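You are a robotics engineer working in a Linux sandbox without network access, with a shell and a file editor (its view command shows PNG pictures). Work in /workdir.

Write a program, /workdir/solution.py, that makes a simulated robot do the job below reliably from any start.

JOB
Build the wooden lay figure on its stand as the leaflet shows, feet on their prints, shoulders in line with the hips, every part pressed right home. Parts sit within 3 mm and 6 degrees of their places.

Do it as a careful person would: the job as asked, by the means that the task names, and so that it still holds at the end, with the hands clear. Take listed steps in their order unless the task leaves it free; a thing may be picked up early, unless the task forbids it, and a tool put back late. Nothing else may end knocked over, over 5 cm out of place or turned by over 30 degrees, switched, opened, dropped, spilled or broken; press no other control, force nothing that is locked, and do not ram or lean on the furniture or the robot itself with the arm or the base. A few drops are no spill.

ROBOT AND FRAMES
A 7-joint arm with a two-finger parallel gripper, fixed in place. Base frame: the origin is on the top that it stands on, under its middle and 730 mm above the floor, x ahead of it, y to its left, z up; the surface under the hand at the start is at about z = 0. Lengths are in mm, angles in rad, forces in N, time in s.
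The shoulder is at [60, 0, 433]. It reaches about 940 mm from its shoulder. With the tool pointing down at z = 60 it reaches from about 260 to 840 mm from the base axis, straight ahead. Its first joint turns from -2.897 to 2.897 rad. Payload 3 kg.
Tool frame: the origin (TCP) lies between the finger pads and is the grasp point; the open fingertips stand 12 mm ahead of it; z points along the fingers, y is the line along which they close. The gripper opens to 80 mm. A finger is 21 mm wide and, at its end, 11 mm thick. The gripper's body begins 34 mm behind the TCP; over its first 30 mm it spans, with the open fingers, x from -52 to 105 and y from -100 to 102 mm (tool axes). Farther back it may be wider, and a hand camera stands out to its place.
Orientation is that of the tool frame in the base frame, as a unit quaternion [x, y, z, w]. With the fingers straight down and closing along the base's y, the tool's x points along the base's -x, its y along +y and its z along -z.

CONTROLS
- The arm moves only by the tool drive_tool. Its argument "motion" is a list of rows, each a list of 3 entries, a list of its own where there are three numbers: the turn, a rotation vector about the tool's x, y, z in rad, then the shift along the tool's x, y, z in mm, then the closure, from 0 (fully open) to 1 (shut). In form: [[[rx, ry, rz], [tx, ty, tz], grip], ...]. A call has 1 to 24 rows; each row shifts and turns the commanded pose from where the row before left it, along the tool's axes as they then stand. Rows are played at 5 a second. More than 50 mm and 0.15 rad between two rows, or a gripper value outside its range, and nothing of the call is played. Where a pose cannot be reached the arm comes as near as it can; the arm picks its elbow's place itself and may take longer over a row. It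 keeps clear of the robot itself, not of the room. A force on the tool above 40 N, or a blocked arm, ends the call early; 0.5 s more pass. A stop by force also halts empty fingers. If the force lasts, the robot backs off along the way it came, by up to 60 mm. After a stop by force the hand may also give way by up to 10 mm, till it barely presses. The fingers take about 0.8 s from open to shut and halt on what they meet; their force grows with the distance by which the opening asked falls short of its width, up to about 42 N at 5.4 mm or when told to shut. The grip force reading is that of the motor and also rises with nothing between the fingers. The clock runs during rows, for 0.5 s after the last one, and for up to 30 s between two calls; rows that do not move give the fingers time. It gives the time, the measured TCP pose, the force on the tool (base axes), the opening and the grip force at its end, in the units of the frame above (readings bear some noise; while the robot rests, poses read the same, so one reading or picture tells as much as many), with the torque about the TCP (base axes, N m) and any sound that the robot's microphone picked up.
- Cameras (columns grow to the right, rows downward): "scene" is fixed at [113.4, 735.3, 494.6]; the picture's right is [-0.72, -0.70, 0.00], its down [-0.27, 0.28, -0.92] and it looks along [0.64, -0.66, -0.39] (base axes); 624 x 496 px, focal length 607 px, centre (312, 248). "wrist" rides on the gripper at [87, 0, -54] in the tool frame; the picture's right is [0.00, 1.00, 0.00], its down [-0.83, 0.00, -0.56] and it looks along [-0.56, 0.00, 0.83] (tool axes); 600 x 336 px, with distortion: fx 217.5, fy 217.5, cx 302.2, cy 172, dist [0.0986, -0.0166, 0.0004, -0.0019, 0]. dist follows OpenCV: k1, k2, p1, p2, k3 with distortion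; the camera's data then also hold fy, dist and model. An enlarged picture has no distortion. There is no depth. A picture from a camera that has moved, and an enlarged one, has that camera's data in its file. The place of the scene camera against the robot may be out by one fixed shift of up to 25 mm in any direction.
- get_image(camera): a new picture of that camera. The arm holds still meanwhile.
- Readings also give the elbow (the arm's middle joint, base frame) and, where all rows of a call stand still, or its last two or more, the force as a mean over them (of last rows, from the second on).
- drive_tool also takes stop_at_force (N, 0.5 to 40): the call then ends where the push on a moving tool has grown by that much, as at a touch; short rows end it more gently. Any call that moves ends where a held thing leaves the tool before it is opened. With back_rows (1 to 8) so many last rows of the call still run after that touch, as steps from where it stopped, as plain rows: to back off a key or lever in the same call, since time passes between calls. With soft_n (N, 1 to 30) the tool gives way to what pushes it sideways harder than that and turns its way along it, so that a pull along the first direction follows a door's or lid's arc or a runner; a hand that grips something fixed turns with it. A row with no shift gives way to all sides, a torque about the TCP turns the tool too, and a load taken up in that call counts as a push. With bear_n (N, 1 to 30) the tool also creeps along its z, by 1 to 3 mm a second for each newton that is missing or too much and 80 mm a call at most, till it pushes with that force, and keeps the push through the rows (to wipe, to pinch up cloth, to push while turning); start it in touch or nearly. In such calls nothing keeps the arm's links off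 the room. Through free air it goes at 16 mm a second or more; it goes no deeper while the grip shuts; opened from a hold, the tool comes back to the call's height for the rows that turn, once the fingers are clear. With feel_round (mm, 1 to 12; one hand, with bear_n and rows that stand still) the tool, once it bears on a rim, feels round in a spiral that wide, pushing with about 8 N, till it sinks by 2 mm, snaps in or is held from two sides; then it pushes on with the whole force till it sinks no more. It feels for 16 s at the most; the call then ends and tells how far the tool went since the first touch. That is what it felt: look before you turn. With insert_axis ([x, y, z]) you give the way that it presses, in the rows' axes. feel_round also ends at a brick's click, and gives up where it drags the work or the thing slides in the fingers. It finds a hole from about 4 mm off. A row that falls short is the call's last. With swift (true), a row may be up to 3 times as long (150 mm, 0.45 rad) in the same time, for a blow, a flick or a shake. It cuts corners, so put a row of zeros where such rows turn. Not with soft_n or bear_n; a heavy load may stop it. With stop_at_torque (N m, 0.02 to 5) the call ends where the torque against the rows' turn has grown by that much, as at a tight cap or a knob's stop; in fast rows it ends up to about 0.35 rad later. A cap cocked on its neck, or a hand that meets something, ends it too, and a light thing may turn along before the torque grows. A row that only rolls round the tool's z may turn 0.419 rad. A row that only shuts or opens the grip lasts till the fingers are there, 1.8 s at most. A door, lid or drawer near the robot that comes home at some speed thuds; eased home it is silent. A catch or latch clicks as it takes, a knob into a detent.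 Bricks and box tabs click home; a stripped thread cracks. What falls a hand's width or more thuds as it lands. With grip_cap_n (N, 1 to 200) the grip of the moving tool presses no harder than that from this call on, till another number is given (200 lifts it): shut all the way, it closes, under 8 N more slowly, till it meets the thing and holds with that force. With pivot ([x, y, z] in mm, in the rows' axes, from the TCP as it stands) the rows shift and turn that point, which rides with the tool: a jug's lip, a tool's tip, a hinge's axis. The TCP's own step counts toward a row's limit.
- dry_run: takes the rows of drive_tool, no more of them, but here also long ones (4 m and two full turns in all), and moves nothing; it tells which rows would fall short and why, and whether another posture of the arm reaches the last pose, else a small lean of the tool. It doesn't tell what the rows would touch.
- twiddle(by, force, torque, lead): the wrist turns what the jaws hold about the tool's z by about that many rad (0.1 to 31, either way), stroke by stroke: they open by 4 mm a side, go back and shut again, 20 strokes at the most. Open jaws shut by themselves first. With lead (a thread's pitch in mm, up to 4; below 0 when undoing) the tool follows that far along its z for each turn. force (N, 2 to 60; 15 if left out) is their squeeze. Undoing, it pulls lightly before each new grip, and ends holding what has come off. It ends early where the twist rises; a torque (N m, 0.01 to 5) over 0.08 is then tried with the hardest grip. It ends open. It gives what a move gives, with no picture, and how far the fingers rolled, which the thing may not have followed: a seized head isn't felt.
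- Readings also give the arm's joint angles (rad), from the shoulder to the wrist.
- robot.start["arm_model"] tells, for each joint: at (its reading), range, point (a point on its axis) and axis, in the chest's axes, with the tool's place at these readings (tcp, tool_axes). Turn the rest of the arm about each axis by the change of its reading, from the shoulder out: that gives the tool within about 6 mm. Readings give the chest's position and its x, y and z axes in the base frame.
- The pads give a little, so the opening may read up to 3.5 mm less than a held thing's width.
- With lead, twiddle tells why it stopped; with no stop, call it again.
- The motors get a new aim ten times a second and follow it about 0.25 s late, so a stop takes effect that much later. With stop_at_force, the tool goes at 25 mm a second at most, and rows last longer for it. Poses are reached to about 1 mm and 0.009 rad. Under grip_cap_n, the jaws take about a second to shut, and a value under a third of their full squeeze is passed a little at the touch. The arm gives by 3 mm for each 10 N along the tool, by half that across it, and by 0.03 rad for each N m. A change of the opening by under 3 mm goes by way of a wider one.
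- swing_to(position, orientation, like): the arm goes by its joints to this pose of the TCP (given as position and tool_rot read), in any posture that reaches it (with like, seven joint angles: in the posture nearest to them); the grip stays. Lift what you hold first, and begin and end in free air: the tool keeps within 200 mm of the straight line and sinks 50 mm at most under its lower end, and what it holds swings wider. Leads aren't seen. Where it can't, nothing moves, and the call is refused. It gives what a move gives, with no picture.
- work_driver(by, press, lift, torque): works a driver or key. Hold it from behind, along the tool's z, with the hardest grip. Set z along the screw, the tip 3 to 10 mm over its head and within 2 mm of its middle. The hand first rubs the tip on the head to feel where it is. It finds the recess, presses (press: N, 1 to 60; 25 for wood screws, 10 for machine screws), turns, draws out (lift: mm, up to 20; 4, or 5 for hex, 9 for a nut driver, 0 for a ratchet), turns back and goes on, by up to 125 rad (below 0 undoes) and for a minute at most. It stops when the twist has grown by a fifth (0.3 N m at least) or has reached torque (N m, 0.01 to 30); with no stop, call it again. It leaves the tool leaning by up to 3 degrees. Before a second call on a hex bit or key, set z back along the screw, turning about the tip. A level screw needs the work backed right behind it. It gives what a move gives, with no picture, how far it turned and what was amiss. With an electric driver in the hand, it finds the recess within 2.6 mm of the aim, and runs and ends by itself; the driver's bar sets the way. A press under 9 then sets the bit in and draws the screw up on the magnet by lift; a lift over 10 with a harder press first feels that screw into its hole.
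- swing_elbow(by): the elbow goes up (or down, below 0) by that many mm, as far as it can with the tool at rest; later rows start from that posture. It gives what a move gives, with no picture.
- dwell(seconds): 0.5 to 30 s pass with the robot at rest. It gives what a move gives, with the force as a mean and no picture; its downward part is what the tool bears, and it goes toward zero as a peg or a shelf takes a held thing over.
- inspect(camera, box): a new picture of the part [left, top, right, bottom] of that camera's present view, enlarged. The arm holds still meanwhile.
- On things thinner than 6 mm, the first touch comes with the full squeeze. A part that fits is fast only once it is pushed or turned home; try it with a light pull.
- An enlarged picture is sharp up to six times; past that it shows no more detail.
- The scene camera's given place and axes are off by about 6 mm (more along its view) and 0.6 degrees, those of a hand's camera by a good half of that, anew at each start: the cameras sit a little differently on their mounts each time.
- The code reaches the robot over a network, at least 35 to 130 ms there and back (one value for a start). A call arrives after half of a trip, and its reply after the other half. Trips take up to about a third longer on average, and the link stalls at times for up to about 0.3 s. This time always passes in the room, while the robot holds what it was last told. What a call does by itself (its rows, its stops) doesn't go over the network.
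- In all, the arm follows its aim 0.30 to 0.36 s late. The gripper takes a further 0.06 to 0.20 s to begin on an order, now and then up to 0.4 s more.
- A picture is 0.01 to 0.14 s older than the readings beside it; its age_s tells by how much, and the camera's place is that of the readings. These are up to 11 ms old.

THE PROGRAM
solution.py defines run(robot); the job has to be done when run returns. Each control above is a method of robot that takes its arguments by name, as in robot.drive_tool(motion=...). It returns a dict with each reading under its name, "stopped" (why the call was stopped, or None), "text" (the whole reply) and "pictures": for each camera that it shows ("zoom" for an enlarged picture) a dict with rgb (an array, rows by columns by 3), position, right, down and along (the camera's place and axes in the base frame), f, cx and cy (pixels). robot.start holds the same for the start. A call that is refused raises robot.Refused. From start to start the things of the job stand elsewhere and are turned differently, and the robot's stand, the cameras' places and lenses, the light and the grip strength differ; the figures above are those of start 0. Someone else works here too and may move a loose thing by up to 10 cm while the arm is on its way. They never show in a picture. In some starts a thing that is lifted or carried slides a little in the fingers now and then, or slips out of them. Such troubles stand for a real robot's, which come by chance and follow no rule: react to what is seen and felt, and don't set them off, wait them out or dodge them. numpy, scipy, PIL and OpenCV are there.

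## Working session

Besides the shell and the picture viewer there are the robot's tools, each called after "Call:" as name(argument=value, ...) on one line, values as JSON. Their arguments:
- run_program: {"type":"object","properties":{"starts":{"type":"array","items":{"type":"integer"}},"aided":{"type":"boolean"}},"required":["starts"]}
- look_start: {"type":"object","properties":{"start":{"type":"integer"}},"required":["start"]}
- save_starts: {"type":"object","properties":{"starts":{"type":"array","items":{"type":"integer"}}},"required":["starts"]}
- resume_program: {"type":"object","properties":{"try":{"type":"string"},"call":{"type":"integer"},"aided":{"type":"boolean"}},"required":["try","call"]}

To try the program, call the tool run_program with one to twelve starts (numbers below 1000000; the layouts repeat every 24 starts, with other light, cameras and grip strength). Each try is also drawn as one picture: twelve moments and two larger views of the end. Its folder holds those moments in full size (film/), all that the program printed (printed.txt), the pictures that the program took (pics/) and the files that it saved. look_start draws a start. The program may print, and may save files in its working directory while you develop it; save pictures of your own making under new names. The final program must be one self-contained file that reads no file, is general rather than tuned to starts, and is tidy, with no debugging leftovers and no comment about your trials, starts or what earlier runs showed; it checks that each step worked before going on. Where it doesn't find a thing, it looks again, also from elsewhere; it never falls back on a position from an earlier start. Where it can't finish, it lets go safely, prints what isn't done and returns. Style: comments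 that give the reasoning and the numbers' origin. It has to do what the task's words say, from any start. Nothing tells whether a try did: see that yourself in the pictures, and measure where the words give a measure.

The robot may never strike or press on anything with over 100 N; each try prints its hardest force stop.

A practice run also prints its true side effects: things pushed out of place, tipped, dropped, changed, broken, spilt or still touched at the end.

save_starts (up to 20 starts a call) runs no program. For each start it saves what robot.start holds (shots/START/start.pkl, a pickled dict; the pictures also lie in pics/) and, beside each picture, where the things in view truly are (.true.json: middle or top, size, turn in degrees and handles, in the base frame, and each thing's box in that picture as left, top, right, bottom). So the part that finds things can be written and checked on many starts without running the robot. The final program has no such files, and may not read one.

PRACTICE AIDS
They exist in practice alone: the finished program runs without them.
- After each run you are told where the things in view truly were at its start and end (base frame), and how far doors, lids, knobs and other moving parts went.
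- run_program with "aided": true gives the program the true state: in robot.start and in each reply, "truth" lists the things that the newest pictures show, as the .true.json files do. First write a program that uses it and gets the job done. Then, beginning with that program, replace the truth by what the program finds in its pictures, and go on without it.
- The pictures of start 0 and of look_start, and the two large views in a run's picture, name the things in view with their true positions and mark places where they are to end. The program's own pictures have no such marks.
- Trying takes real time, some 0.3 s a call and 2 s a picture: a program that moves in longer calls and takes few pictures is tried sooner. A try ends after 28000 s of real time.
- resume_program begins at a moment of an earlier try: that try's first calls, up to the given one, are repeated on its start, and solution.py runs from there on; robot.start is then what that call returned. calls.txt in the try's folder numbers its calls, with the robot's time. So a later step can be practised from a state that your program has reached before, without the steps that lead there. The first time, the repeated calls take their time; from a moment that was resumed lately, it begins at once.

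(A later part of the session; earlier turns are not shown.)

```bash
cd /workdir && cat src/a_*.py src/b_*.py src/c_*.py
```

```text
import heapq
import itertools
from collections import Counter
from contextlib import suppress
from copy import copy
from functools import cache, cached_property

import cv2
import numpy as np
from scipy import ndimage
from scipy.optimize import linear_sum_assignment
from scipy.spatial import ConvexHull, cKDTree
from scipy.spatial.transform import Rotation

# ---------------------------------------------------------------------------
# Poses: 4 x 4 matrices, mm and rad.
# ---------------------------------------------------------------------------
EX, EY, EZ = np.eye(3)


def pose(rot=np.eye(3), at=(0, 0, 0)):
    m = np.zeros((*np.shape(rot)[:-2], 4, 4))
    m[..., :3, :3], m[..., :3, 3], m[..., 3, 3] = rot, at, 1
    return m


def shift(x, y, z):
    return pose(at=(x, y, z))


def turn(vector):
    return pose(Rotation.from_rotvec(vector).as_matrix())


def rotvec(rot):
    """For turns of less than half a round."""
    sine = (rot[..., [2, 0, 1], [1, 2, 0]] - rot[..., [1, 2, 0], [2, 0, 1]]) / 2
    cosine = (rot[..., 0, 0] + rot[..., 1, 1] + rot[..., 2, 2] - 1) / 2
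    return unit(sine) * np.arctan2(norm(sine), cosine)[..., None]


def inv(m):
    return np.linalg.inv(m)


def apply(m, points):
    return np.asarray(points) @ m[:3, :3].T + m[:3, 3]


def norm(v):
    return np.sqrt(np.einsum("...i,...i", v, v))


def unit(v):
    return v / (norm(v)[..., None] + 1e-12)


def step(six):
    """The pose for a small shift (first three) and turn (last three)."""
    return shift(*six[:3]) @ turn(six[3:])


def unstep(m):
    return np.r_[m[:3, 3], rotvec(m)]


def angle_between(a, b):
    return np.arccos(np.clip(unit(a) @ unit(b), -1, 1))


def swing(a, b):
    """The shortest turn that takes direction a to direction b."""
    axis = np.cross(a, b)
    return turn(unit(axis if norm(axis) > 1e-9 else np.cross(a, [.6, .8, 0])) * angle_between(a, b))


def heading(m):
    return np.arctan2(m[1, 0], m[0, 0])


def levelled(m):
    return shift(*m[:3, 3]) @ turn(heading(m) * EZ)


def circle(n):
    return np.arange(n) * 2 * np.pi / n


def grid(*ranges):
    return np.stack(np.meshgrid(*ranges, indexing="ij"), -1).reshape(-1, len(ranges))


# ---------------------------------------------------------------------------
# Shapes: stacks of convex rings ("lofts"), with their edges ready to be
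# compared with pictures.
# ---------------------------------------------------------------------------
LIGHT, DARK, STEEL, MARK = range(4)  # pale wood, stained wood, metal, flat paint or hole
SIDES = 24


def lathe(profile, stuff, where=np.eye(4)):
    """Rings round z from rows of (z, radius) or (z, x radius, y radius)."""
    a = circle(SIDES)
    rings = [np.c_[row[1] * np.cos(a), row[-1] * np.sin(a), np.full(SIDES, row[0])] for row in profile]
    return apply(where, rings), stuff


def prism(outline, z0, z1, stuff, where=np.eye(4)):
    return apply(where, [np.c_[outline, np.full(len(outline), z)] for z in (z0, z1)]), stuff


def box(low, high, stuff=STEEL, where=np.eye(4)):
    corners = [(low[0], low[1]), (high[0], low[1]), (high[0], high[1]), (low[0], high[1])]
    return prism(corners, low[2], high[2], stuff, where)


def ball(centre, radius, stuff):
    a = np.radians([-80, -60, -40, -20, 0, 20, 40, 60, 80])
    return lathe(np.c_[radius * np.sin(a), radius * np.cos(a)], stuff, shift(*centre))


def thin(points, gap):
    """One point for each cube of that size."""
    return points[np.unique(np.floor(points / gap) @ [1, 4096, 4096 ** 2], return_index=True)[1]]


def surface(rings, gap):
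    """Points all over a loft, at most `gap` mm apart."""
    grid = np.concatenate([0 * rings[:1] + rings[0].mean(0), rings, 0 * rings[:1] + rings[-1].mean(0)])
    grid = np.concatenate([grid, grid[:, :1]], 1)
    for _ in range(2):
        grid = np.concatenate([np.linspace(a, b, int(norm(b - a).max() / gap) + 2)
                               for a, b in zip(grid[:-1], grid[1:])]).swapaxes(0, 1)
    return grid.reshape(-1, 3)


class Shape:
    """Edge samples (every `gap` mm), convex blocks and points on the skin of a list of lofts."""

    def __init__(self, lofts, gap=0.8):
        samples, self.lofts, self.planes, self.blocks = [], lofts, [], []
        for rings, stuff in lofts:
            after = np.roll(rings, -1, 1)
            faces = unit(np.cross(after[1:] - rings[:-1], rings[1:] - after[:-1]))
            caps = unit(np.cross(rings, after).sum(1))
            walls = np.concatenate([-caps[:1, None] + 0 * rings[:1], faces, caps[-1:, None] + 0 * rings[:1]])
            for edges in ((rings, after, walls[:-1], walls[1:]),
                          (rings[:-1], rings[1:], np.roll(faces, 1, 1), faces)):
                a, b, left, right = (e.reshape(-1, 3) for e in edges)
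                count = np.maximum(1, np.round(norm(b - a) / gap)).astype(int)
                k = np.repeat(np.arange(len(a)), count)
                part = (np.arange(len(k)) - (np.cumsum(count) - count)[k] + 0.5) / count[k]
                samples.append(np.c_[a[k] + part[:, None] * (b - a)[k], unit(b - a)[k], left[k], right[k],
                                     (norm(b - a) / count)[k], np.full(len(k), stuff)])
            for i in range(len(faces) if stuff != MARK else 0):
                block = rings[i:i + 2].reshape(-1, 3)
                normals = np.r_[np.resize(faces[i], (SIDES, 3)), [-caps[i], caps[i + 1]]]
                # Outer faces are set in a little, so that a shape doesn't hide its own outline.
                inset = np.r_[np.full(SIDES, 0.12), 0.12 * (i == 0), 0.12 * (i == len(faces) - 1)]
                self.planes.append(np.c_[normals, inset - (normals @ block.T).max(1)])
                self.blocks.append((block, stuff))
        samples = np.concatenate(samples)
        self.points, self.tangents, self.left, self.right = (samples[:, i:i + 3] for i in (0, 3, 6, 9))
        self.lengths, self.stuff = samples[:, 12], samples[:, 13].astype(int)
        self.sharp = (self.left * self.right).sum(1) < 0.75
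        self.planes = np.array(self.planes, np.float32)
        self.hearts = np.array([b.mean(0) for b, _ in self.blocks])
        self.spans = np.array([norm(b - b.mean(0)).max() for b, _ in self.blocks])
        self.centre = (self.points.min(0) + self.points.max(0)) / 2
        self.radius = norm(self.points - self.centre).max()
        self.skin = thin(np.concatenate([surface(rings, 2 * gap) for rings, _ in lofts]), 2.5 * gap)

    @cached_property
    def corners(self):
        """Points on which the shape can rest."""
        return thin(self.skin[ConvexHull(self.skin).vertices], 5)

    @cached_property
    def sparse_skin(self):
        return thin(self.skin, 4)

    @cached_property
    def filling(self):
        """A 1 mm grid of the points in its wood."""
        points = grid(*map(np.arange, self.points.min(0), self.points.max(0)))
        return points[Shape([loft for loft in self.lofts if loft[1] <= DARK]).inside(points, 0.12)]

    @property
    def volume(self):
        return len(self.filling)

    @cached_property
    def core(self):
        return self.filling[np.random.default_rng(0).choice(self.volume, 100, replace=False)]

    def hides(self, eye, points):
        """Which points lie behind or inside the shape, seen from `eye` (all in its own frame)."""
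        rays = unit(points - eye)
        aside = norm(np.cross(rays[:, None], self.hearts - eye))
        i, k = np.nonzero(aside < self.spans)
        planes = self.planes[k]
        a = planes[:, :, :3] @ eye.astype(np.float32) + planes[:, :, 3]
        b = (planes[:, :, :3] @ points[i, :, None].astype(np.float32))[:, :, 0] + planes[:, :, 3]
        t = a / np.where(a == b, 1e-9, a - b)
        hit = np.where(a > b, t, 0).max(1, initial=0) < np.where(a > b, 1, t).min(1, initial=1)
        return np.bincount(i[hit], minlength=len(points)) > 0

    def inside(self, points, margin=0.0):
        """Which points lie in the shape or within about `margin` of it."""
        i, k = np.nonzero(norm(points[:, None] - self.hearts) < self.spans + margin)
        depth = (self.planes[k, :, :3] @ points[i, :, None].astype(np.float32))[:, :, 0] + self.planes[k, :, 3]
        return np.bincount(i[depth.max(1, initial=-1e9) < margin], minlength=len(points)) > 0

    def outline(self, eye):
        """The edge samples that face the eye, how long each looks, and whether it is an outline or only a crease."""
        sight = eye - self.points
        left, right = (self.left * sight).sum(1) > 0, (self.right * sight).sum(1) > 0
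        k = np.flatnonzero((left != right) | (self.sharp & left & right))
        return k, self.lengths[k] * norm(np.cross(self.tangents[k], unit(sight[k]))), left[k] != right[k]


# ---------------------------------------------------------------------------
# The kit. Sizes were measured in enlarged pictures of the parts. Each part's
# origin is the mouth of its bore (an arm's: the root of its peg), z is up as
# it sits in the figure, y is the figure's front.
# ---------------------------------------------------------------------------
PIN_LENGTH = 10.0
PEG_LENGTH = 15.8
LEG_X = 14.4       # the stand's pins and the pelvis' bores, to either side of the middle
SHOULDER_X = 17.9  # the slots in the chest and in the rack, likewise
MAT_THICKNESS = 8.0
STAND_HEIGHT = 20.0


def pin(z, x=0.0):
    return lathe([(0, 2.47), (7.5, 2.47), (9, 2.03), (PIN_LENGTH, 1.2)], STEEL, shift(x, 0, z))


def oblong(a, b):
    return np.array([(-a, -b), (a, -b), (a, b), (-a, b)])


def bore(x=0.0):
    return lathe([(-0.05, 2.8), (0, 2.8)], MARK, shift(x, 0, 0))


def slots(z):
    return [prism(oblong(4.2, 2.3), z, z + 0.05, MARK, shift(s * SHOULDER_X, 0, 0)) for s in (-1, 1)]


def limb(a, b, profile):
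    """A turned piece from a to b; the profile's heights are shares of that length."""
    span = np.subtract(b, a)
    return lathe([(row[0] * norm(span), *row[1:]) for row in profile], LIGHT, shift(*a) @ swing(EZ, span))


def toe(sections):
    """The front of a foot, from rows of (y, half width, underside, top)."""
    a = circle(SIDES)
    return np.array([np.c_[w * np.sin(a), np.full(SIDES, y), (high + low + (high - low) * np.cos(a)) / 2]
                     for y, w, low, high in sections]), LIGHT


def footprint(x):
    a = np.linspace(0, np.pi, 11)
    end = 9.62 * np.c_[np.cos(a), np.sin(a)]
    return prism(np.r_[end + [x, 18.92], [x, -2.58] - end], 0, 0.05, LIGHT)


SHOULDER, ELBOW, WRIST, FINGERS = np.array([(19.4, 0, -2.0), (40.8, 0, -42.9), (22.9, 0, -75.6), (14.7, 0, -95.0)])
SHAPES = {name: Shape(lofts) for name, lofts in {
    "foot": [lathe([(0, 8.05), (10.8, 8.05), (13, 6.45)], LIGHT),
             lathe([(13, 5.4), (16.4, 7.55), (20, 6.35)], LIGHT), pin(20), bore(),
             toe([(6, 6, 0.3, 11), (12, 7.95, 0.2, 10.1), (18, 8.15, 0.2, 8.3), (23, 7.5, 0.2, 6.6),
                  (27, 5, 0.5, 4.3), (28, 2.7, 0.8, 3.1)])],
    "shin": [lathe([(0, 6.5), (12, 6.8), (24, 7.9), (36, 9.05), (44, 8.85), (52, 8.1), (56, 7)], LIGHT),
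             pin(56), bore()],
    "thigh": [lathe([(0, 6), (2.5, 7.35), (6, 8.1), (9.5, 7.8), (12, 6.75)], DARK), pin(64), bore(),
              lathe([(12, 7.45), (24, 9.2), (36, 10.3), (48, 11.4), (56, 11.15), (61, 9.8), (64, 7.8)], LIGHT)],
    "pelvis": [lathe([(0, 24.6, 13.4), (1.5, 26, 15.2), (10, 26.1, 16.4), (19, 22.5, 15), (26.5, 18.5, 13.2),
                      (28, 16.5, 12.3)], LIGHT), pin(28), bore(-LEG_X), bore(LEG_X)],
    "waist": [lathe([(0, 9.45), (4, 12.1), (8.5, 12.9), (13, 12.15), (17, 9.5)], DARK), pin(17), bore()],
    "chest": [lathe([(0, 15, 11), (1.5, 16.2, 12.8), (10, 19, 14.4), (23, 24, 16.9), (32, 26.7, 16.6),
                     (42, 27.4, 13.7), (44, 25.8, 12)], LIGHT), pin(44), bore(), *slots(44)],
    "neck": [lathe([(0, 7.4), (3, 7.25), (8, 6.6), (13, 6.7), (16, 6.5)], DARK), pin(16), bore()],
    "head": [lathe([(0, 5.85), (3, 8.2), (8, 10.2), (14, 11.85), (20, 12.65), (25, 11.85), (29, 10), (32, 6.85),
                    (34, 2)], LIGHT), bore()],
    "arm": [ball(SHOULDER, 8.8, DARK), ball(ELBOW, 6.55, DARK), ball(WRIST, 4.6, DARK),
            limb(SHOULDER, ELBOW, [(0.1, 5.85), (0.35, 7.7), (0.6, 7), (0.92, 5.9)]),
            limb(ELBOW, WRIST, [(0.08, 5.3), (0.35, 6.5), (0.6, 5.65), (0.94, 4.2)]),
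            limb(WRIST, FINGERS, [(0.15, 3.6, 3.6), (0.45, 3.7, 4.5), (1, 2.5, 2.5)]),
            box((-4.6, -3.35, 0), (12, 3.35, 3.7)),
            (np.array([np.c_[oblong(a, b), [z] * 4] for z, a, b in
                       ((-PEG_LENGTH, 2.8, 1.0), (-13.4, 3.85, 2), (0, 3.85, 2))]), STEEL)],
}.items()}
HEIGHT = {"foot": 20, "shin": 56, "thigh": 64, "pelvis": 28, "waist": 17, "chest": 44, "neck": 16, "head": 34}
LOOKALIKES = {"foot": 1, "arm": 1, "pelvis": 2, "chest": 2}  # how often in a turn these look the same; the rest are round


def leaflet_steps():
    """The leaflet's steps 2 to 10: each a kind of part and its places on the stand."""
    z = 0
    for kind in ("foot", "shin", "thigh", "pelvis", "waist", "chest", "arm", "neck", "head"):
        if kind == "arm":
            yield kind, [shift(0, 0, z) @ turn(a * EZ) @ shift(SHOULDER_X, 0, 0) for a in circle(2)]
        else:
            yield kind, [shift(x, 0, z) for x in ((-LEG_X, LEG_X) if kind in ("foot", "shin", "thigh") else (0,))]
            z += HEIGHT[kind]


STEPS = list(leaflet_steps())

# The mat with its studs and the rack for the arms is one piece, the bench. The stand sits loose in its middle; the
# origin of both is the middle of the stand's top.
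MAT_LEVEL = -STAND_HEIGHT
TABLE_LEVEL = MAT_LEVEL - MAT_THICKNESS
MAT_LOW, MAT_HIGH = np.array([-310, -160]), np.array([310, 180])
RACK_TOP = shift(-190, -85, MAT_LEVEL + 109.3)
RACK_SLOTS = [RACK_TOP @ turn(a * EZ) @ shift(SHOULDER_X, 0, 0) for a in (0, np.pi)]
PRINTS = Shape([footprint(-LEG_X), footprint(LEG_X), pin(0, -LEG_X), pin(0, LEG_X)])
DISC = Shape([lathe([(MAT_LEVEL, 60), (-6, 60), (0, 54)], DARK)], gap=1.5)
MAT = Shape([box((*MAT_LOW, TABLE_LEVEL), (*MAT_HIGH, MAT_LEVEL))], gap=4)
MAT_RIM = MAT.points[MAT.points[:, 2] == MAT_LEVEL]
RACK = Shape([box(low, high, where=RACK_TOP) for low, high in (
    ((-26.2, -8, -19), (26.2, 8, 0)), ((-8, -7.5, -104.3), (8, 7.5, -19)), ((-25, -15, -109.3), (25, 15, -104.3)))],
    gap=1.2)
STUDS = Shape([lathe([(0, 2.2), (7, 2.2)], STEEL, shift(x, y, MAT_LEVEL))
               for x, y in (*itertools.product((140, 225), (105, 20, -70)), (75, -110), (-225, 30))])

# The leaflet leans back by 30 degrees; its origin is the middle of its lower edge. Its two darkest drawings
# (middle x and z, half width and height) serve as landmarks.
LEAFLET_LEAN = turn([np.radians(30), 0, 0])
DRAWINGS = [(-150, 45, 35, 35), (150, 218, 45, 20)]
LEAFLET = Shape([box((-210, -2, 0), (210, 0, 304), where=LEAFLET_LEAN)] + [
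    lathe([(0, a, b), (0.05, a, b)], MARK, LEAFLET_LEAN @ shift(x, 0, z) @ swing(EZ, EY))
    for x, z, a, b in DRAWINGS], gap=4)

# The robot's own foot plate, the drum under it and the column on it, in the base frame.
PLATE = Shape([box((-20, -131, 58), (147, 213, 100)), lathe([(0, 125), (58, 125)], STEEL),
               lathe([(100, 73, 93), (150, 70, 70), (240, 60, 60), (400, 60, 60)], STEEL, shift(60, 0, 0))], gap=3)

# ---------------------------------------------------------------------------
# The hand, in the tool frame, measured in the scene camera's pictures.
# ---------------------------------------------------------------------------
GROOVE = 2.5  # where the two V grooves of a pad cross, along z
HALF_TURN = turn([0, 0, np.pi])
# Boxes (low corner, high corner). A finger is given for y > 0, with its pad's face at y = 0.
FINGER_BOXES = np.array([((-9.8, 0, -7.5), (9.8, 15, 9.5)),     # the pad
                         ((-7, 0, 9.5), (7, 15, 12.3)),         # its tip, between the cut corners
                         ((-10.5, 6.5, -14), (10.5, 21, -7.5)),  # the slant
                         ((-11, 10, -36), (11, 26, -14))])
PALM_BOXES = np.array([((-21, -101, -105), (21, 103, -33)),     # the body
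                       ((-53, -18, -87), (-21, 18, -45)),       # the plug opposite the camera
                       ((72, -15, -88), (110, 15, -48)),        # the camera
                       ((21, -8, -98), (80, 8, -66)),           # its rod
                       ((-34, -95, -145), (34, 103, -105)),     # buttons and cable of the last link
                       ((-46, -46, -250), (46, 46, -96))])      # the last link
FINGER = Shape([box(*b) for b in FINGER_BOXES + [[-0.3], [0.3]]], gap=4)
PALM = Shape([box(*b) for b in PALM_BOXES], gap=20)
# The body touches things sooner than it looks; its bulk was measured by feel, as a box and three balls.
BULK_BOXES = np.r_[[((-33, -101, -105), (33, 103, -33))], PALM_BOXES[1:]]
BULK_CENTRES, BULK_RADII = np.array([(0, 56, -79), (0, -56, -84), (0, 0, -112)]), np.array([55.5, 54, 57])


def hand_blockers(view):
    """The parts of the hand that may hide things in a view, each with its pose."""
    fingers = [(FINGER, view.tool @ side @ shift(0, view.opening / 2, 0)) for side in (np.eye(4), HALF_TURN)]
    return fingers + ([] if view.name == "wrist" else [(PALM, view.tool)])


# ---------------------------------------------------------------------------
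# Fitting shapes to the edges in pictures.
# ---------------------------------------------------------------------------
class View:
    """A picture without distortion, with the camera's pose and the hand's state at that moment."""

    def __init__(self, name, picture, eye, tool, opening):
        self.name, self.eye, self.tool, self.opening = name, eye, tool, opening
        self.rgb = np.asarray(picture["rgb"], np.uint8)
        self.f = picture["f"]
        self.middle = np.array([picture["cx"], picture["cy"]]) - 0.5  # pixel centres at whole numbers
        self.size = np.array(self.rgb.shape[1::-1])

    @cached_property
    def smooth(self):
        return cv2.GaussianBlur(self.rgb.astype(np.float32), (0, 0), 0.7)

    def project(self, points):
        local = apply(inv(self.eye), points)
        return self.f * local[..., :2] / np.maximum(local[..., 2:], 1) + self.middle

    def shows(self, pixels, border=0):
        return ((pixels >= border) & (pixels <= self.size - 1 - border)).all(-1)

    def grain(self, point):
        """The size of a pixel at the point, in mm."""
        return apply(inv(self.eye), point)[2] / self.f

    def rays(self, pixels):
        flat = (np.asarray(pixels) - self.middle) / self.f
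        return np.concatenate([flat, np.ones_like(flat[..., :1])], -1) @ self.eye[:3, :3].T

    def on_level(self, pixels, z):
        rays = self.rays(pixels)
        return self.eye[:3, 3] + rays * (z - self.eye[2, 3]) / np.minimum(rays[..., 2:], -1e-3)

    def draw(self, shape, where, stuffs=(LIGHT, DARK, STEEL), mask=None):
        """The shape's silhouette as a mask."""
        mask = np.zeros(self.rgb.shape[:2], np.uint8) if mask is None else mask
        blocks = [b for b, stuff in shape.blocks if stuff in stuffs]
        if blocks:
            pixels = np.clip(self.project(apply(where, np.concatenate(blocks))), -3e4, 3e4)
            for corners in np.split((pixels * 8).astype(np.int32), np.cumsum([len(b) for b in blocks])[:-1]):
                cv2.fillConvexPoly(mask, cv2.convexHull(corners), 1, shift=3)
        return mask

    def edges_across(self, pixels, normals, reach, stuff):
        """The four best edges on a line of +-reach pixels through each point: (offsets, strengths 0..1)."""
        along = np.arange(-reach - 2, reach + 3)
        sideways = normals[:, ::-1] * [1, -1]
        colours = 0
        for aside in (-1.5, 0, 1.5):
            at = (pixels + aside * sideways)[:, None] + along[:, None] * normals[:, None]
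            colours = colours + cv2.remap(self.smooth, at.astype(np.float32), None, cv2.INTER_LINEAR,
                                          borderMode=cv2.BORDER_REPLICATE) / 3
        light, warmth = colours.mean(2), colours[..., 0] - colours[..., 2]
        level = ndimage.uniform_filter1d(light, 9, axis=1)[:, 1:-1] + 25
        fall = warmth[:, :-2] - warmth[:, 2:]
        # Wood is warmer than nearly all that lies behind it, so a rise in warmth counts for less there.
        fall = np.where((stuff <= DARK)[:, None] & (fall < 0), 0.5 * fall, fall)
        slope = np.hypot(light[:, :-2] - light[:, 2:], 1.2 * fall) / level
        before, here, after = slope[:, :-2], slope[:, 1:-1], slope[:, 2:]
        peaks = np.where((here >= before) & (here > after), here, 0)
        best = np.argsort(-peaks, 1)[:, :4]
        before, here, after, peak = (np.take_along_axis(v, best, 1) for v in (before, here, after, peaks))
        between = np.clip(0.5 * (before - after) / np.minimum(before - 2 * here + after, -1e-9), -0.5, 0.5)
        # A contrast of 8 % counts half: about that of the mat's grid lines; the parts' outlines have 30 % or more.
        return best - reach + between, peak ** 2 / (peak ** 2 + 0.08 ** 2) * np.sqrt(peak / (
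            peak.max(1, keepdims=True) + 1e-9))


class Body:
    """A shape with a pose in the base frame or, when held, in the tool frame.

    `doubt` says how far the pose may be off: three shifts and three turns, in the axes `about`.
    """

    def __init__(self, shape, where, doubt=(5, 5, 5, 0.2, 0.2, 0.2), held=False, about=np.eye(4)):
        self.shape, self.pose, self.held = shape, where.copy(), held
        self.doubt, self.about, self.expected = np.array(doubt, float), about, where.copy()
        self.support, self.spread, self.seen = 0.0, self.doubt, 0

    def place_in(self, view):
        return view.tool @ self.pose if self.held else self.pose


def hidden(view, points, blockers):
    """Which points lie behind one of the blockers, each a shape with its pose."""
    eye, result = view.eye[:3, 3], np.zeros(len(points), bool)
    sight = unit(points - eye)
    for shape, place in blockers:
        if norm(np.cross(sight, apply(place, shape.centre) - eye)).min(initial=1e9) < shape.radius:
            back = inv(place)
            result |= shape.hides(apply(back, eye), apply(back, points))
    return result


def outline_in(view, body, blockers, most=140):
    """The body's visible edge points: own coordinates, pixels, outward normals, weights and stuff."""
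    where = body.place_in(view)
    own_eye = apply(inv(where), view.eye[:3, 3])
    k, lengths, rim = body.shape.outline(own_eye)
    points = apply(where, body.shape.points[k])
    pixels = view.project(points)
    run = np.cumsum(lengths * view.shows(pixels, 3))
    keep = np.unique(np.searchsorted(run, np.arange(0.5, most if run[-1] else 0) * run[-1] / most))  # evenly spread
    keep = keep[~body.shape.hides(own_eye, body.shape.points[k[keep]]) & ~hidden(view, points[keep], blockers)]
    k, rim, points, pixels = k[keep], rim[keep], points[keep], pixels[keep]
    tangents = unit(view.project(points + 0.1 * body.shape.tangents[k] @ where[:3, :3].T) - pixels)
    normals = tangents[:, ::-1] * [1, -1]
    outward = view.project(points + 0.1 * (body.shape.left[k] + body.shape.right[k]) @ where[:3, :3].T) - pixels
    normals *= np.where((normals * outward).sum(1) < 0, -1, 1)[:, None]
    stuff = np.where(rim, body.shape.stuff[k], MARK)
    return body.shape.points[k], pixels, normals, np.where(rim, 1.0, 0.35), stuff


def fit(bodies, views, searches, others=(), cameras=None):
    """Move the bodies till their outlines lie on edges in all the views.

    `searches` gives, round by round, how many mm to look to either side. `others` only hide things.
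    `cameras` maps a camera's name to the doubt in its own pose; the corrections found are returned.
    """
    cameras = cameras or {}
    names, first_view = list(cameras), 6 * (len(bodies) + len(cameras))
    fixes = {name: np.eye(4) for name in names}
    # Each view may also be displaced by the noise of the pose readings, about 0.1 mm.
    doubts = np.concatenate([b.doubt for b in bodies] + [cameras[n] for n in names] + [[0.12] * 2 * len(views)])
    prior = np.diag(1 / doubts ** 2)
    for search in searches:
        rows, offsets, strengths, weights, owners, grain = [], [], [], [], [], []
        for v, view in enumerate(views):
            hand = hand_blockers(view)
            for b, body in enumerate(bodies):
                blockers = hand + [(o.shape, o.place_in(view)) for o in [*bodies, *others] if o is not body]
                own, pixels, normals, weight, stuff = outline_in(view, body, blockers)
                if len(own) < 5:
                    continue
                to_camera = inv(view.eye) @ body.place_in(view)
                x = apply(to_camera, own)
                mm = x[:, 2].mean() / view.f  # mm per pixel
                offset, strength = view.edges_across(pixels, normals, int(np.clip(search / mm, 2, 40)) + 1, stuff)
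                push = np.c_[normals, -(normals * x[:, :2]).sum(1) / x[:, 2]] * (view.f * mm / x[:, 2:])
                row = np.zeros((len(own), len(doubts)))
                own_push = push @ (to_camera @ body.about)[:3, :3]
                row[:, 6 * b:6 * b + 6] = np.c_[own_push, np.cross(apply(inv(body.about), own), own_push)]
                if view.name in cameras:
                    c = 6 * (len(bodies) + names.index(view.name))
                    row[:, c:c + 6] = -np.c_[push, np.cross(x, push)]
                if not (body.held and view.name == "wrist"):
                    row[:, first_view + 2 * v:first_view + 2 * v + 2] = normals
                rows.append(row), offsets.append(offset * mm), strengths.append(strength), weights.append(weight)
                owners.append(np.full(len(own), b)), grain.append(np.full(len(own), np.hypot(0.12, 0.7 * mm)))
        if not rows:
            break
        rows, offsets, strengths, weights, owners, grain = map(
            np.concatenate, (rows, offsets, strengths, weights, owners, grain))
        so_far = np.concatenate([unstep(inv(b.expected @ b.about) @ b.pose @ b.about) for b in bodies]
                                + [unstep(fixes[n]) for n in names] + [np.zeros(2 * len(views))])
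        change = np.zeros(len(doubts))
        # Every edge near a point pulls on it; the window narrows so that the consistent ones win.
        for width in np.geomspace(0.6 * search, 0.15 * search, 8):
            width = np.maximum(width, grain)
            near = strengths * np.exp(-0.5 * ((offsets - (rows @ change)[:, None]) / width[:, None]) ** 2)
            total = near.sum(1) + 1e-9
            # Neighbouring points err together: about four of them tell as much as one.
            pull = weights * total / (total + 0.25) / (4 * width ** 2)
            info = rows.T @ (rows * pull[:, None]) + prior
            change = np.linalg.solve(info, rows.T @ (pull * (near * offsets).sum(1) / total) - prior @ so_far)
        miss = (offsets - (rows @ change)[:, None]) / (1.6 * grain[:, None])
        agree = (strengths * np.exp(-0.5 * miss ** 2)).max(1)
        spread = np.sqrt(np.diag(np.linalg.inv(info)))
        for b, body in enumerate(bodies):
            body.pose = body.pose @ body.about @ step(change[6 * b:6 * b + 6]) @ inv(body.about)
            mine = weights * (owners == b)
            body.seen, body.spread = mine.sum(), spread[6 * b:6 * b + 6]
            body.support = (mine * agree).sum() / (mine.sum() + 5)
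        for n, name in enumerate(names):
            fix = step(change[6 * (len(bodies) + n):][:6])
            fixes[name] = fixes[name] @ fix
            for view in views:
                if view.name == name:
                    view.eye = view.eye @ fix
    return fixes
```

```bash
cd /workdir && cat src/d_*.py src/e_*.py src/f_*.py
```

```text
# ---------------------------------------------------------------------------
# The robot: its kinematics, its moves and its cameras.
# ---------------------------------------------------------------------------
DOWN = pose(np.diag([-1.0, 1.0, -1.0]))  # fingers down, closing along y
FULLY_OPEN = 80.0
GIVE = 0.35  # mm for each N, of the arm and the figure together
TOUCH = 8.0  # N: well above the readings' noise, and too little to shift the mat


class Trouble(Exception):
    """A step did not work out; whoever catches this has to look again."""


class Kinematics:
    """The arm model of robot.start, for many postures at once."""

    def __init__(self, start):
        model, chest = start["arm_model"], pose(np.transpose(start["chest axes"]), start["chest position"])
        self.zero = np.array(model["at"])
        # The model is good to about 6 mm, so a little of each end of a joint's range is left unused.
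        self.low, self.high = (np.array(model["range"]) + [0.05, -0.05]).T
        self.points = apply(chest, model["point"])
        self.axes = unit(np.array(model["axis"]) @ chest[:3, :3].T)
        self.crosses = np.cross(np.eye(3), self.axes[:, None])
        self.tool = chest @ pose(np.transpose(model["tool_axes"]), model["tcp"])

    def forward(self, q):
        """For each posture: the tool's pose, a point on each joint's axis, and those axes."""
        moved, points, axes = np.tile(np.eye(4), (len(q), 1, 1)), [], []
        for point, axis, cross, angle in zip(self.points, self.axes, self.crosses, (q - self.zero).T[..., None, None]):
            rot = moved[:, :3, :3]
            points.append(rot @ point + moved[:, :3, 3])
            axes.append(rot @ axis)
            moved[:, :3, :3] = rot @ (np.eye(3) + np.sin(angle) * cross + (1 - np.cos(angle)) * (cross @ cross))
            moved[:, :3, 3] = points[-1] - moved[:, :3, :3] @ point
        return moved @ self.tool, np.stack(points, 1), np.stack(axes, 1)

    def guess(self, goals, twist):
        """Elbow up and facing the wrist, the last joint taking up the tool's heading."""
        wrist = goals[:, :3, 3] - 200 * goals[:, :3, 2] - self.points[0]
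        facing = np.arctan2(wrist[:, 1], wrist[:, 0])
        roll = facing - np.arctan2(goals[:, 1, 0] + goals[:, 0, 1], goals[:, 0, 0] - goals[:, 1, 1]) + np.pi - twist
        middle = (self.low[6] + self.high[6]) / 2
        q = np.tile([0, 0.4, 0, 1.9, 0, 0.9, 0], (len(goals), 1)) + np.outer(twist != 0, [0, 0, 0, 0.8, 0, -0.7, 0])
        q[:, 0], q[:, 4], q[:, 6] = facing, twist, (roll - middle + np.pi) % (2 * np.pi) - np.pi + middle
        return q

    def solve(self, goals, seed=None, twist=0.0):
        """Postures for the tool poses, and the strain of each: 0 is easy, 1 is awkward, inf is out of reach.

        They lie near the `seed` posture or, without one, have the forearm rolled by about `twist`.
        """
        goals = np.reshape(goals, (-1, 4, 4))
        twist = np.broadcast_to(twist, len(goals))
        q = self.guess(goals, twist) if seed is None else np.tile(seed, (len(goals), 1))
        for round_ in range(32):
            tools, points, axes = self.forward(q)
            # Lengths are counted in units of 300 mm, about a link, to weigh as much as angles.
            miss = np.c_[(goals - tools)[:, :3, 3] / 300, rotvec(goals[:, :3, :3] @ tools[:, :3, :3].swapaxes(1, 2))]
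            rates = np.concatenate([np.cross(axes, tools[:, None, :3, 3] - points) / 300, axes], 2)
            agility = rates.swapaxes(1, 2) @ rates
            if seed is not None and abs(miss).max() < 1e-4:
                break
            urge = (rates @ miss[..., None])[..., 0]
            rates = rates * ~((q <= self.low) & (urge < 0) | (q >= self.high) & (urge > 0))[..., None]
            # The spare joint keeps the elbow up and the forearm as asked; the last rounds only close the gap.
            wish = np.zeros_like(q)
            if seed is None and round_ < 20:
                wish[:, 2], wish[:, 4] = -0.3 * q[:, 2] * (twist == 0), 0.1 * (twist - q[:, 4])
            rest = miss - (wish[:, None] @ rates)[:, 0]
            damped = rates.swapaxes(1, 2) @ rates + 1e-3 * np.eye(6)
            change = wish + (rates @ np.linalg.solve(damped, rest[..., None]))[..., 0]
            q = np.clip(q + change * np.minimum(1, 0.35 / (abs(change).max(1, keepdims=True) + 1e-9)),
                        self.low, self.high)
        agility = np.sqrt(np.maximum(np.linalg.eigvalsh(agility)[:, 0], 0))
        to_limit = np.minimum(q - self.low, self.high - q).min(1)
        strain = np.clip(1 - agility / 0.3, 0, 1) + 0.7 * np.clip(1 - to_limit / 0.3, 0, 1) + 0.3 * abs(q[:, 2])
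        return q, np.where((norm(miss) < 0.003) & (agility > 0.06), strain, np.inf)


def camera_pose(picture):
    u, _, v = np.linalg.svd(np.c_[picture["right"], picture["down"], picture["along"]])
    return pose(u @ v, picture["position"])


class Robot:
    """The controls, with the latest readings and what is known of the cameras' true places."""

    def __init__(self, controls):
        self.controls, self.lenses = controls, controls.start["pictures"]
        self.kinematics = Kinematics(controls.start)
        self.closure, self.latched = 0.0, 0  # the latter counts the joints' snaps, less their pops
        self.read(controls.start)
        self.given_mount = inv(self.tool) @ camera_pose(self.lenses["wrist"])
        self.mount = self.given_mount
        self.scene_eye = camera_pose(self.lenses["scene"])

    def read(self, reply):
        self.tool = pose(Rotation.from_quat(reply["tool_rot"]).as_matrix(), reply["position"])
        self.q, self.opening = np.array(reply["joint angles"]), reply["grip_width"]
        self.force, self.stopped = np.array(reply["force"]), reply["stopped"]
        self.listen(reply)

    def listen(self, reply):
        sounds = " ".join(line for line in reply["text"].splitlines() if line.startswith("heard"))
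        self.latched += sounds.count("snap") - sounds.count("pop")

    def rows_to(self, goal, pace):
        """Rows for a straight move of at most `pace` mm a row. They count from the measured pose."""
        way, spin = (goal - self.tool)[:3, 3], rotvec(inv(self.tool) @ goal)
        count = int(max(norm(way) / pace, norm(spin) / 0.1)) + 1
        return [[(spin / count).tolist(), (way / count @ (self.tool @ turn(spin * i / count))[:3, :3]).tolist(),
                 self.closure] for i in range(count)]

    def play(self, rows, **options):
        """Play the rows; True if they ran to their end."""
        for first in range(0, len(rows), 24):
            self.read(self.controls.drive_tool(motion=rows[first:first + 24], **options))
            if self.stopped:
                return False
        return True

    def pause(self, count=1):
        return [[[0, 0, 0], [0, 0, 0], self.closure]] * count

    def drive(self, goal, pace=20.0, **options):
        return self.play(self.rows_to(goal, pace) + self.pause(), **options)

    def feel_to(self, goal, pace=5.0):
        """A straight move among things, which stops at a touch."""
        if not self.drive(goal, pace, stop_at_force=TOUCH):
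            raise Trouble(f"a move was stopped ({self.stopped})")

    def settle(self, goal, point, within=0.35):
        """A move ends up to 1 mm off. The readings show that, so shift by what a point of the tool still lacks."""
        for _ in range(4):
            left = apply(goal, point) - apply(self.tool, point)
            if norm(left) < within:
                break
            self.feel_to(shift(*left) @ self.tool)

    def bear(self, push):
        """One step toward a downward push of that many N, giving way to what pushes from the side."""
        way = GIVE * self.force * [0.4, 0.4, 1] - [0, 0, GIVE * push]
        self.drive(shift(*np.maximum(way, -2.2)) @ self.tool, 1.2)

    def open_to(self, width):
        closure = float(np.clip(1 - width / FULLY_OPEN, 0, 1))
        if closure != self.closure:
            self.closure = closure
            self.play(self.pause(3))

    def swing(self, goal, q, origin=None):
        origin = self.q if origin is None else origin
        try:
            self.read(self.controls.swing_to(position=goal[:3, 3].tolist(), like=q.tolist(),
                                             orientation=Rotation.from_matrix(goal[:3, :3]).as_quat().tolist()))
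        except self.controls.Refused as refusal:
            if abs(q - origin).max() > 0.3:  # a long arc strays too far from its chord, but its halves don't
                self.swing_joints((origin + q) / 2, origin)
                self.swing(goal, q, (origin + q) / 2)
            elif self.drive(goal) and norm((goal - self.tool)[:3, 3]) > 5:  # a short one is as good as straight
                raise Trouble(f"the arm refused a swing ({refusal})") from refusal
        if self.stopped:
            raise Trouble(f"a swing was stopped ({self.stopped})")

    def swing_joints(self, q, origin=None):
        self.swing(self.kinematics.forward(q[None])[0][0], q, origin)

    def glide(self, q):
        """Go the way of a swing, but at 100 mm a second, so that a part that slips out isn't flung away."""
        postures = np.linspace(self.q, q, 400)
        tools = self.kinematics.forward(postures)[0]
        steps = inv(tools[:-1]) @ tools[1:]
        run = np.cumsum(np.maximum(norm(steps[:, :3, 3]) / 20, norm(rotvec(steps)) / 0.1))
        marks = np.r_[0, np.searchsorted(run, np.arange(1, run[-1])), len(run)]
        for first in range(0, len(marks) - 1, 16):
            leg = marks[first:first + 17]
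            rows = [[rotvec(m).tolist(), m[:3, 3].tolist(), self.closure] for m in inv(tools[leg[:-1]]) @ tools[leg[1:]]]
            if not self.play(rows):
                raise Trouble(f"a carry was stopped ({self.stopped})")
            if abs(self.q - postures[leg[-1]]).max() > 0.2:  # in rows the arm picks its elbow's place itself
                self.swing_joints(postures[leg[-1]])

    def eye(self, camera):
        return self.tool @ self.mount if camera == "wrist" else self.scene_eye

    def look(self, point=None, half=0.0, camera="wrist"):
        """A picture of `half` mm above and below a point or, without one, of all that the camera sees."""
        lens = self.lenses[camera]
        size = np.array(np.shape(lens["rgb"])[1::-1])
        middle, extent = size / 2, size / 2
        if point is not None:
            local = apply(inv(self.eye(camera)), point)
            flat = local[:2] / max(local[2], 1)
            k1, k2 = lens.get("dist", (0, 0))[:2]
            spread = min(flat @ flat, 2.5)  # that of the wrist picture's corners
            middle = lens["f"] * flat * (1 + k1 * spread + k2 * spread ** 2) + [lens["cx"], lens["cy"]]
            extent = extent * np.clip(half * lens["f"] / max(local[2], 1) / extent[1], 1 / 6, 1)
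            middle = np.clip(middle, extent, size - extent)
        corners = np.round(np.r_[middle - extent, middle + extent]).astype(int).tolist()
        reply = self.controls.inspect(camera=camera, box=corners)
        self.listen(reply)
        picture = reply["pictures"]["zoom"]
        if camera == "wrist":
            # The camera's axes come with more digits than the tool's.
            self.tool = pose((camera_pose(picture) @ inv(self.given_mount))[:3, :3], self.tool[:3, 3])
        return View(camera, picture, self.eye(camera), self.tool, self.opening)


# ---------------------------------------------------------------------------
# Keeping clear of things.
# ---------------------------------------------------------------------------
FAR = 30.0   # clearances are not told apart beyond this
ROOMY = 14.0  # enough for a swing, which may stray some mm from the posture asked for
TIGHT = 2.5  # the least for a straight move: a part's place and the hand's are each good to about 1 mm
LINK = 66.0  # the radius of the arm's links, with half the spacing of the points that they are checked against
CRUISE = TABLE_LEVEL + 100  # swings pass over the tallest loose part (82 mm), in case one has been moved


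def box_gaps(x, y, z, boxes):
    """The distance of each point from the nearest of the boxes; 0 inside."""
    squares = 0
    for along, (low, high) in zip((x, y, z), boxes.T.astype(np.float32)):
        squares = squares + np.maximum(np.maximum(low[:, None] - along, along - high[:, None]), 0) ** 2
    return np.sqrt(squares.min(0))


def gaps_to_hand(x, y, z, opening):
    """For points in the tool frame."""
    gaps = np.minimum(box_gaps(x, abs(y) - np.float32(opening / 2), z, FINGER_BOXES), box_gaps(x, y, z, BULK_BOXES))
    for (_, middle, back), radius in zip(BULK_CENTRES.tolist(), BULK_RADII.tolist()):
        gaps = np.minimum(gaps, np.sqrt(x * x + (y - middle) ** 2 + (z - back) ** 2) - radius)
    return gaps


@cache
def hand_corners(opening):
    """The hand's outermost points, and how far it reaches round each."""
    finger = FINGER_BOXES + [0, opening / 2, 0]
    corners = np.concatenate([grid(*corners.T) for corners in (*finger, *finger * [1, -1, 1], *BULK_BOXES)])
    return np.r_[corners, BULK_CENTRES], np.r_[np.zeros(len(corners)), BULK_RADII]


def on_mat(points, margin=0.0):
    """For points in the bench's frame."""
    within = (points[..., :2] > MAT_LOW - margin) & (points[..., :2] < MAT_HIGH + margin)
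    return within[..., 0] & within[..., 1]


class Space:
    """What the robot has to keep clear of: the table, the mat and clouds of points, each with a margin."""

    def __init__(self, kinematics, bench, clouds):
        self.kinematics, self.to_bench = kinematics, inv(bench)
        points = np.concatenate([points for points, _ in clouds])
        self.columns = np.ascontiguousarray(points.T, np.float32)
        self.margins = np.concatenate([np.full(len(points), margin) for points, margin in clouds])
        self.tree, self.sparse = cKDTree(points), cKDTree(thin(points, 10))

    def plus(self, points):
        """The same with one more obstacle for the hand, too small to matter to the arm."""
        more = copy(self)
        more.columns = np.hstack([self.columns, np.float32(points.T)])
        more.margins = np.r_[self.margins, np.zeros(len(points))]
        return more

    def height(self, points):
        local = apply(self.to_bench, points)
        return local[..., 2] - np.where(on_mat(local, 1), MAT_LEVEL, TABLE_LEVEL)

    def hand_gap(self, tool, opening):
        back = inv(tool).astype(np.float32)
        x, y, z = back[:3, :3] @ self.columns + back[:3, 3:]
        # All of the hand lies within 120 mm of the tool's axis, and near the fingertips within 70 mm.
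        girth = np.where(z < 0, np.float32(120 + FAR), np.float32(70 + FAR))
        near = np.flatnonzero((z < 13 + FAR) & (x * x + y * y < girth * girth))
        gaps = gaps_to_hand(x[near], y[near], z[near], opening) - self.margins[near]
        corners, radii = hand_corners(opening)
        # Brushing the table does no harm, so it may come nearer than other things.
        return min(gaps.min(initial=FAR), (self.height(apply(tool, corners)) - radii).min() + 1.5)

    def load_gap(self, tool, load):
        """`load` is the skin of a held part in the tool frame."""
        points = apply(tool, load)
        gaps, k = self.tree.query(points, distance_upper_bound=FAR)
        return min((gaps - self.margins[np.minimum(k, len(self.margins) - 1)]).min(), self.height(points).min(), FAR)

    def link_gaps(self, q):
        """Forearm and wrist, as balls of LINK mm."""
        _, points, axes = self.kinematics.forward(q)
        elbow, wrist, last = points[:, 3], points[:, 4], points[:, 6]
        last = last + axes[:, 6] * ((wrist - last) * axes[:, 6]).sum(1, keepdims=True)
        balls = [wrist + share * (elbow - wrist) for share in (0, 0.15, 0.3, 0.45, 0.6, 0.8)]
        balls += [b + side * 65 * axes[:, 5] for b in balls[:3] for side in (-1, 1)] + [last, (wrist + last) / 2]
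        balls = np.stack(balls, 1)
        gaps = np.minimum(self.sparse.query(balls, distance_upper_bound=LINK + FAR)[0], self.height(balls))
        return np.minimum(gaps.min(1) - LINK, FAR)

    def gap(self, tool, opening, load=None):
        return min(self.hand_gap(tool, opening), FAR if load is None else self.load_gap(tool, load))

    def in_the_open(self, tool, opening, load=None, slack=0.0):
        lowest = min((apply(self.to_bench @ tool, points)[:, 2] - radii).min()
                     for points, radii in [hand_corners(opening)] + ([] if load is None else [(load, 0)]))
        return lowest > CRUISE - slack and self.gap(tool, opening, load) > ROOMY + 2 - slack

    def way_out(self, tool, q, opening, load=None, first=None):
        """The end (pose, posture) of a straight move from a tight place into the open, or None."""
        back = -tool[:3, 2]
        ways = [back, EZ, back + EZ] + [np.r_[np.cos(a), np.sin(a), up] for up in (3.5, 1.7, 0.7) for a in circle(8)]
        least = min(self.gap(tool, opening, load) - 0.5, 4)
        for way in unit(np.array(ways if first is None else [first] + ways)):
            distance = 3
            while distance < 240:
                end = shift(*way * distance) @ tool
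                gap = self.gap(end, opening, load)
                if gap < least:
                    break
                if distance > 25 and gap > ROOMY and self.in_the_open(end, opening, load):
                    postures, strain = self.kinematics.solve([shift(*way * distance / 2) @ tool, end], q)
                    if (np.isfinite(strain).all() and abs(postures - q).max() < 0.9
                            and (self.link_gaps(postures) > [4, ROOMY]).all()):
                        return end, postures[1]
                    break
                distance += np.clip(gap - least, min(distance, 7), 15)
        return None

    def can_swing(self, a, b, opening, load, least):
        # No point of the hand goes more than about 12 mm between two postures that are checked.
        count = int(abs(b - a) @ [900, 900, 500, 600, 330, 330, 130] / 12) + 2
        postures = np.linspace(a, b, count)
        if self.link_gaps(postures).min() < least:
            return False
        tools = self.kinematics.forward(postures)[0]
        if tools[:, 2, 3].min() < tools[[0, -1], 2, 3].min() - 15:
            return False  # it would sag toward the parts
        order = np.argsort(np.arange(count) % 5, kind="stable")  # a coarse pass first finds most faults
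        return all(self.gap(tool, opening, load) >= least for tool in tools[order])

    def route(self, start, end, opening, load=None):
        """Postures to swing through from one to another, as low as is clear; None if there is no way."""
        ends = np.array([start, end])
        tools = self.kinematics.forward(ends)[0]
        least = min(ROOMY - 2, min(self.gap(t, opening, load) for t in tools) - 1.5, self.link_gaps(ends).min() - 1.5)
        known = {}

        def clear(a, b):
            key = a.tobytes() + b.tobytes()
            if key not in known:
                known[key] = self.can_swing(a, b, opening, load, least)
            return known[key]

        def lifted(k, level):
            goal = shift(0, 0, max(level - tools[k, 2, 3], 0)) @ tools[k]
            return self.kinematics.solve(goal, ends[k])[0][0]  # the nearest posture will do

        if clear(start, end):
            return [end]
        levels = np.arange(tools[:, 2, 3].min() + 45, 520, 45)
        for level in levels:
            up, over = lifted(0, level), lifted(1, level)
            for stops in ([up], [over], [up, over]):
                if all(map(clear, [start] + stops, stops + [end])):
                    return stops + [end]
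        # Beside or under something: try detours through postures near the two ends, and high between them.
        chance = np.random.default_rng(0)
        firsts, lasts = [], []
        for _ in range(40):
            for found, home in ((firsts, start), (lasts, end)):
                q = home + chance.normal([0, -0.25, 0, 0, 0, 0, 0], [0.3, 0.25, 0.1, 0.35, 0.3, 0.3, 0.5])
                q = np.clip(q, self.kinematics.low, self.kinematics.high)
                if clear(home, q):
                    found.append(q)
            for a, b in [(a, b) for a in firsts[-4:] for b in lasts[-4:]]:
                high = (a + b) / 2 - [0, 0.3, 0, 0.2, 0, 0, 0]
                for stops in ([a, b], [a, high, b]):
                    if all(map(clear, stops, stops[1:])):
                        return stops + [end]
        return None


# ---------------------------------------------------------------------------
# Finding things in pictures, without knowing where they are.
# ---------------------------------------------------------------------------
FLAT = (8, 8, 0.05, 0.002, 0.002, 0.2)  # the doubt in the pose of a thing that stands on a known level
FIXED = (0.01, 0.01, 0.01, 1e-5, 1e-5, 1e-5)


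def warmth(view):
    """log(red / blue): hardly changed by shade. The table is about 0.45 above the mat, wood 0.7 or more."""
    return np.log((view.smooth[..., 0] + 8) / (view.smooth[..., 2] + 8))


def sample(view, image, points):
    """The image's values where the points show, NaN where they don't."""
    pixels = view.project(points)
    column, row = np.moveaxis(np.clip(np.round(pixels), 0, view.size - 1).astype(int), -1, 0)
    return np.where(view.shows(pixels), image[row, column], np.nan)


def ring(a, b, z, count=16):
    return np.c_[a * np.cos(circle(count)), b * np.sin(circle(count)), np.full(count, z)]


def nearest_views(views, point, count):
    usable = [v for v in views if v.shows(v.project(point), 5) and not hidden(v, point[None], hand_blockers(v))]
    return sorted(usable, key=lambda view: view.grain(point))[:count]


def best_fit(shape, starts, views, searches, doubt, others=(), **options):
    """Fit from each of the starting poses and keep the best."""
    bodies = [Body(shape, start, doubt, **options) for start in starts]
    for body in bodies:
        fit([body], views, searches, others)
    return max(bodies, key=lambda body: body.support)


def spot_stand(view, around, span):
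    """The middle of a warm disc of the stand's size with the cool mat all round it, or None."""
    places = grid(np.arange(-span, span, 7.0) + around[0], np.arange(-span, span, 7.0) + around[1], [-TABLE_LEVEL])
    image = warmth(view)
    # Quartiles, since parts or a finger may cover some of either ring.
    inside = np.percentile(sample(view, image, places[:, None] + ring(48, 48, 0)), 25, axis=1)
    outside = np.percentile(sample(view, image, places[:, None] + ring(82, 82, MAT_LEVEL)), 70, axis=1)
    rise = np.nan_to_num(inside - outside)
    likely = np.flatnonzero(rise > 0.45)
    if not len(likely):
        return None
    best = places[likely[np.argmax((rise - outside)[likely])]]  # the leaflet's discs have warmer surroundings
    return places[likely][norm(places[likely] - best) < 30].mean(0)


def slide_onto(view, bodies, span):
    """The shift across the view, of up to `span` mm, that lays the most of the bodies' outlines on edges."""
    outlines = [outline_in(view, body, hand_blockers(view))[1:3] for body in bodies]
    pixels, normals = map(np.concatenate, zip(*outlines))
    grain = view.grain(bodies[0].pose[:3, 3])
    # In red, both kinds of wood stand out from the mat. The blur lets outlines count that are 2 mm off.
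    red = cv2.GaussianBlur(np.log(view.smooth[..., 0] + 20), (0, 0), 1.5 / grain)
    slopes = np.dstack(np.gradient(red)[::-1]) / grain
    shifts = grid(*[np.arange(-span, span, 1.5)] * 2)
    at = cv2.remap(slopes, np.float32(pixels + shifts[:, None] / grain), None, cv2.INTER_NEAREST)
    return view.eye[:3, :2] @ shifts[np.argmax(np.tanh(abs((at * normals).sum(2)) / 0.08).sum(1))]


def find_leaflet(views, bench):
    """The leaflet's pose, behind the mat where its two dark drawings fit best, or None."""
    x, y, yaw = grid(np.arange(-280, 281, 8), MAT_LOW[1] - np.arange(0, 140, 7), np.arange(-0.3, 0.31, 0.04)).T
    places = bench @ turn(np.outer(yaw, EZ))
    places[:, :3, 3] = apply(bench, np.c_[x, y, np.full(len(x), TABLE_LEVEL)])
    total = 0
    for middle_x, middle_z, a, b in DRAWINGS:
        on_board = LEAFLET_LEAN @ shift(middle_x, 0, middle_z) @ swing(EZ, EY)
        rings = apply(on_board, np.r_[ring(a - 7, b - 7, 0, 10), ring(a + 7, b + 7, 0, 10)])
        points = rings @ places[:, :3, :3].swapaxes(1, 2) + places[:, None, :3, 3]
        for view in views:
            light = sample(view, np.log(view.smooth.mean(2) + 8), points)
            total = total + np.clip(np.nan_to_num(light[:, 10:] - light[:, :10]), -0.5, 0.5).mean(1)
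    board = best_fit(LEAFLET, [places[np.argmax(total)]], views, (10, 5, 3), FLAT)
    return board.pose if board.support > 0.35 else None
```

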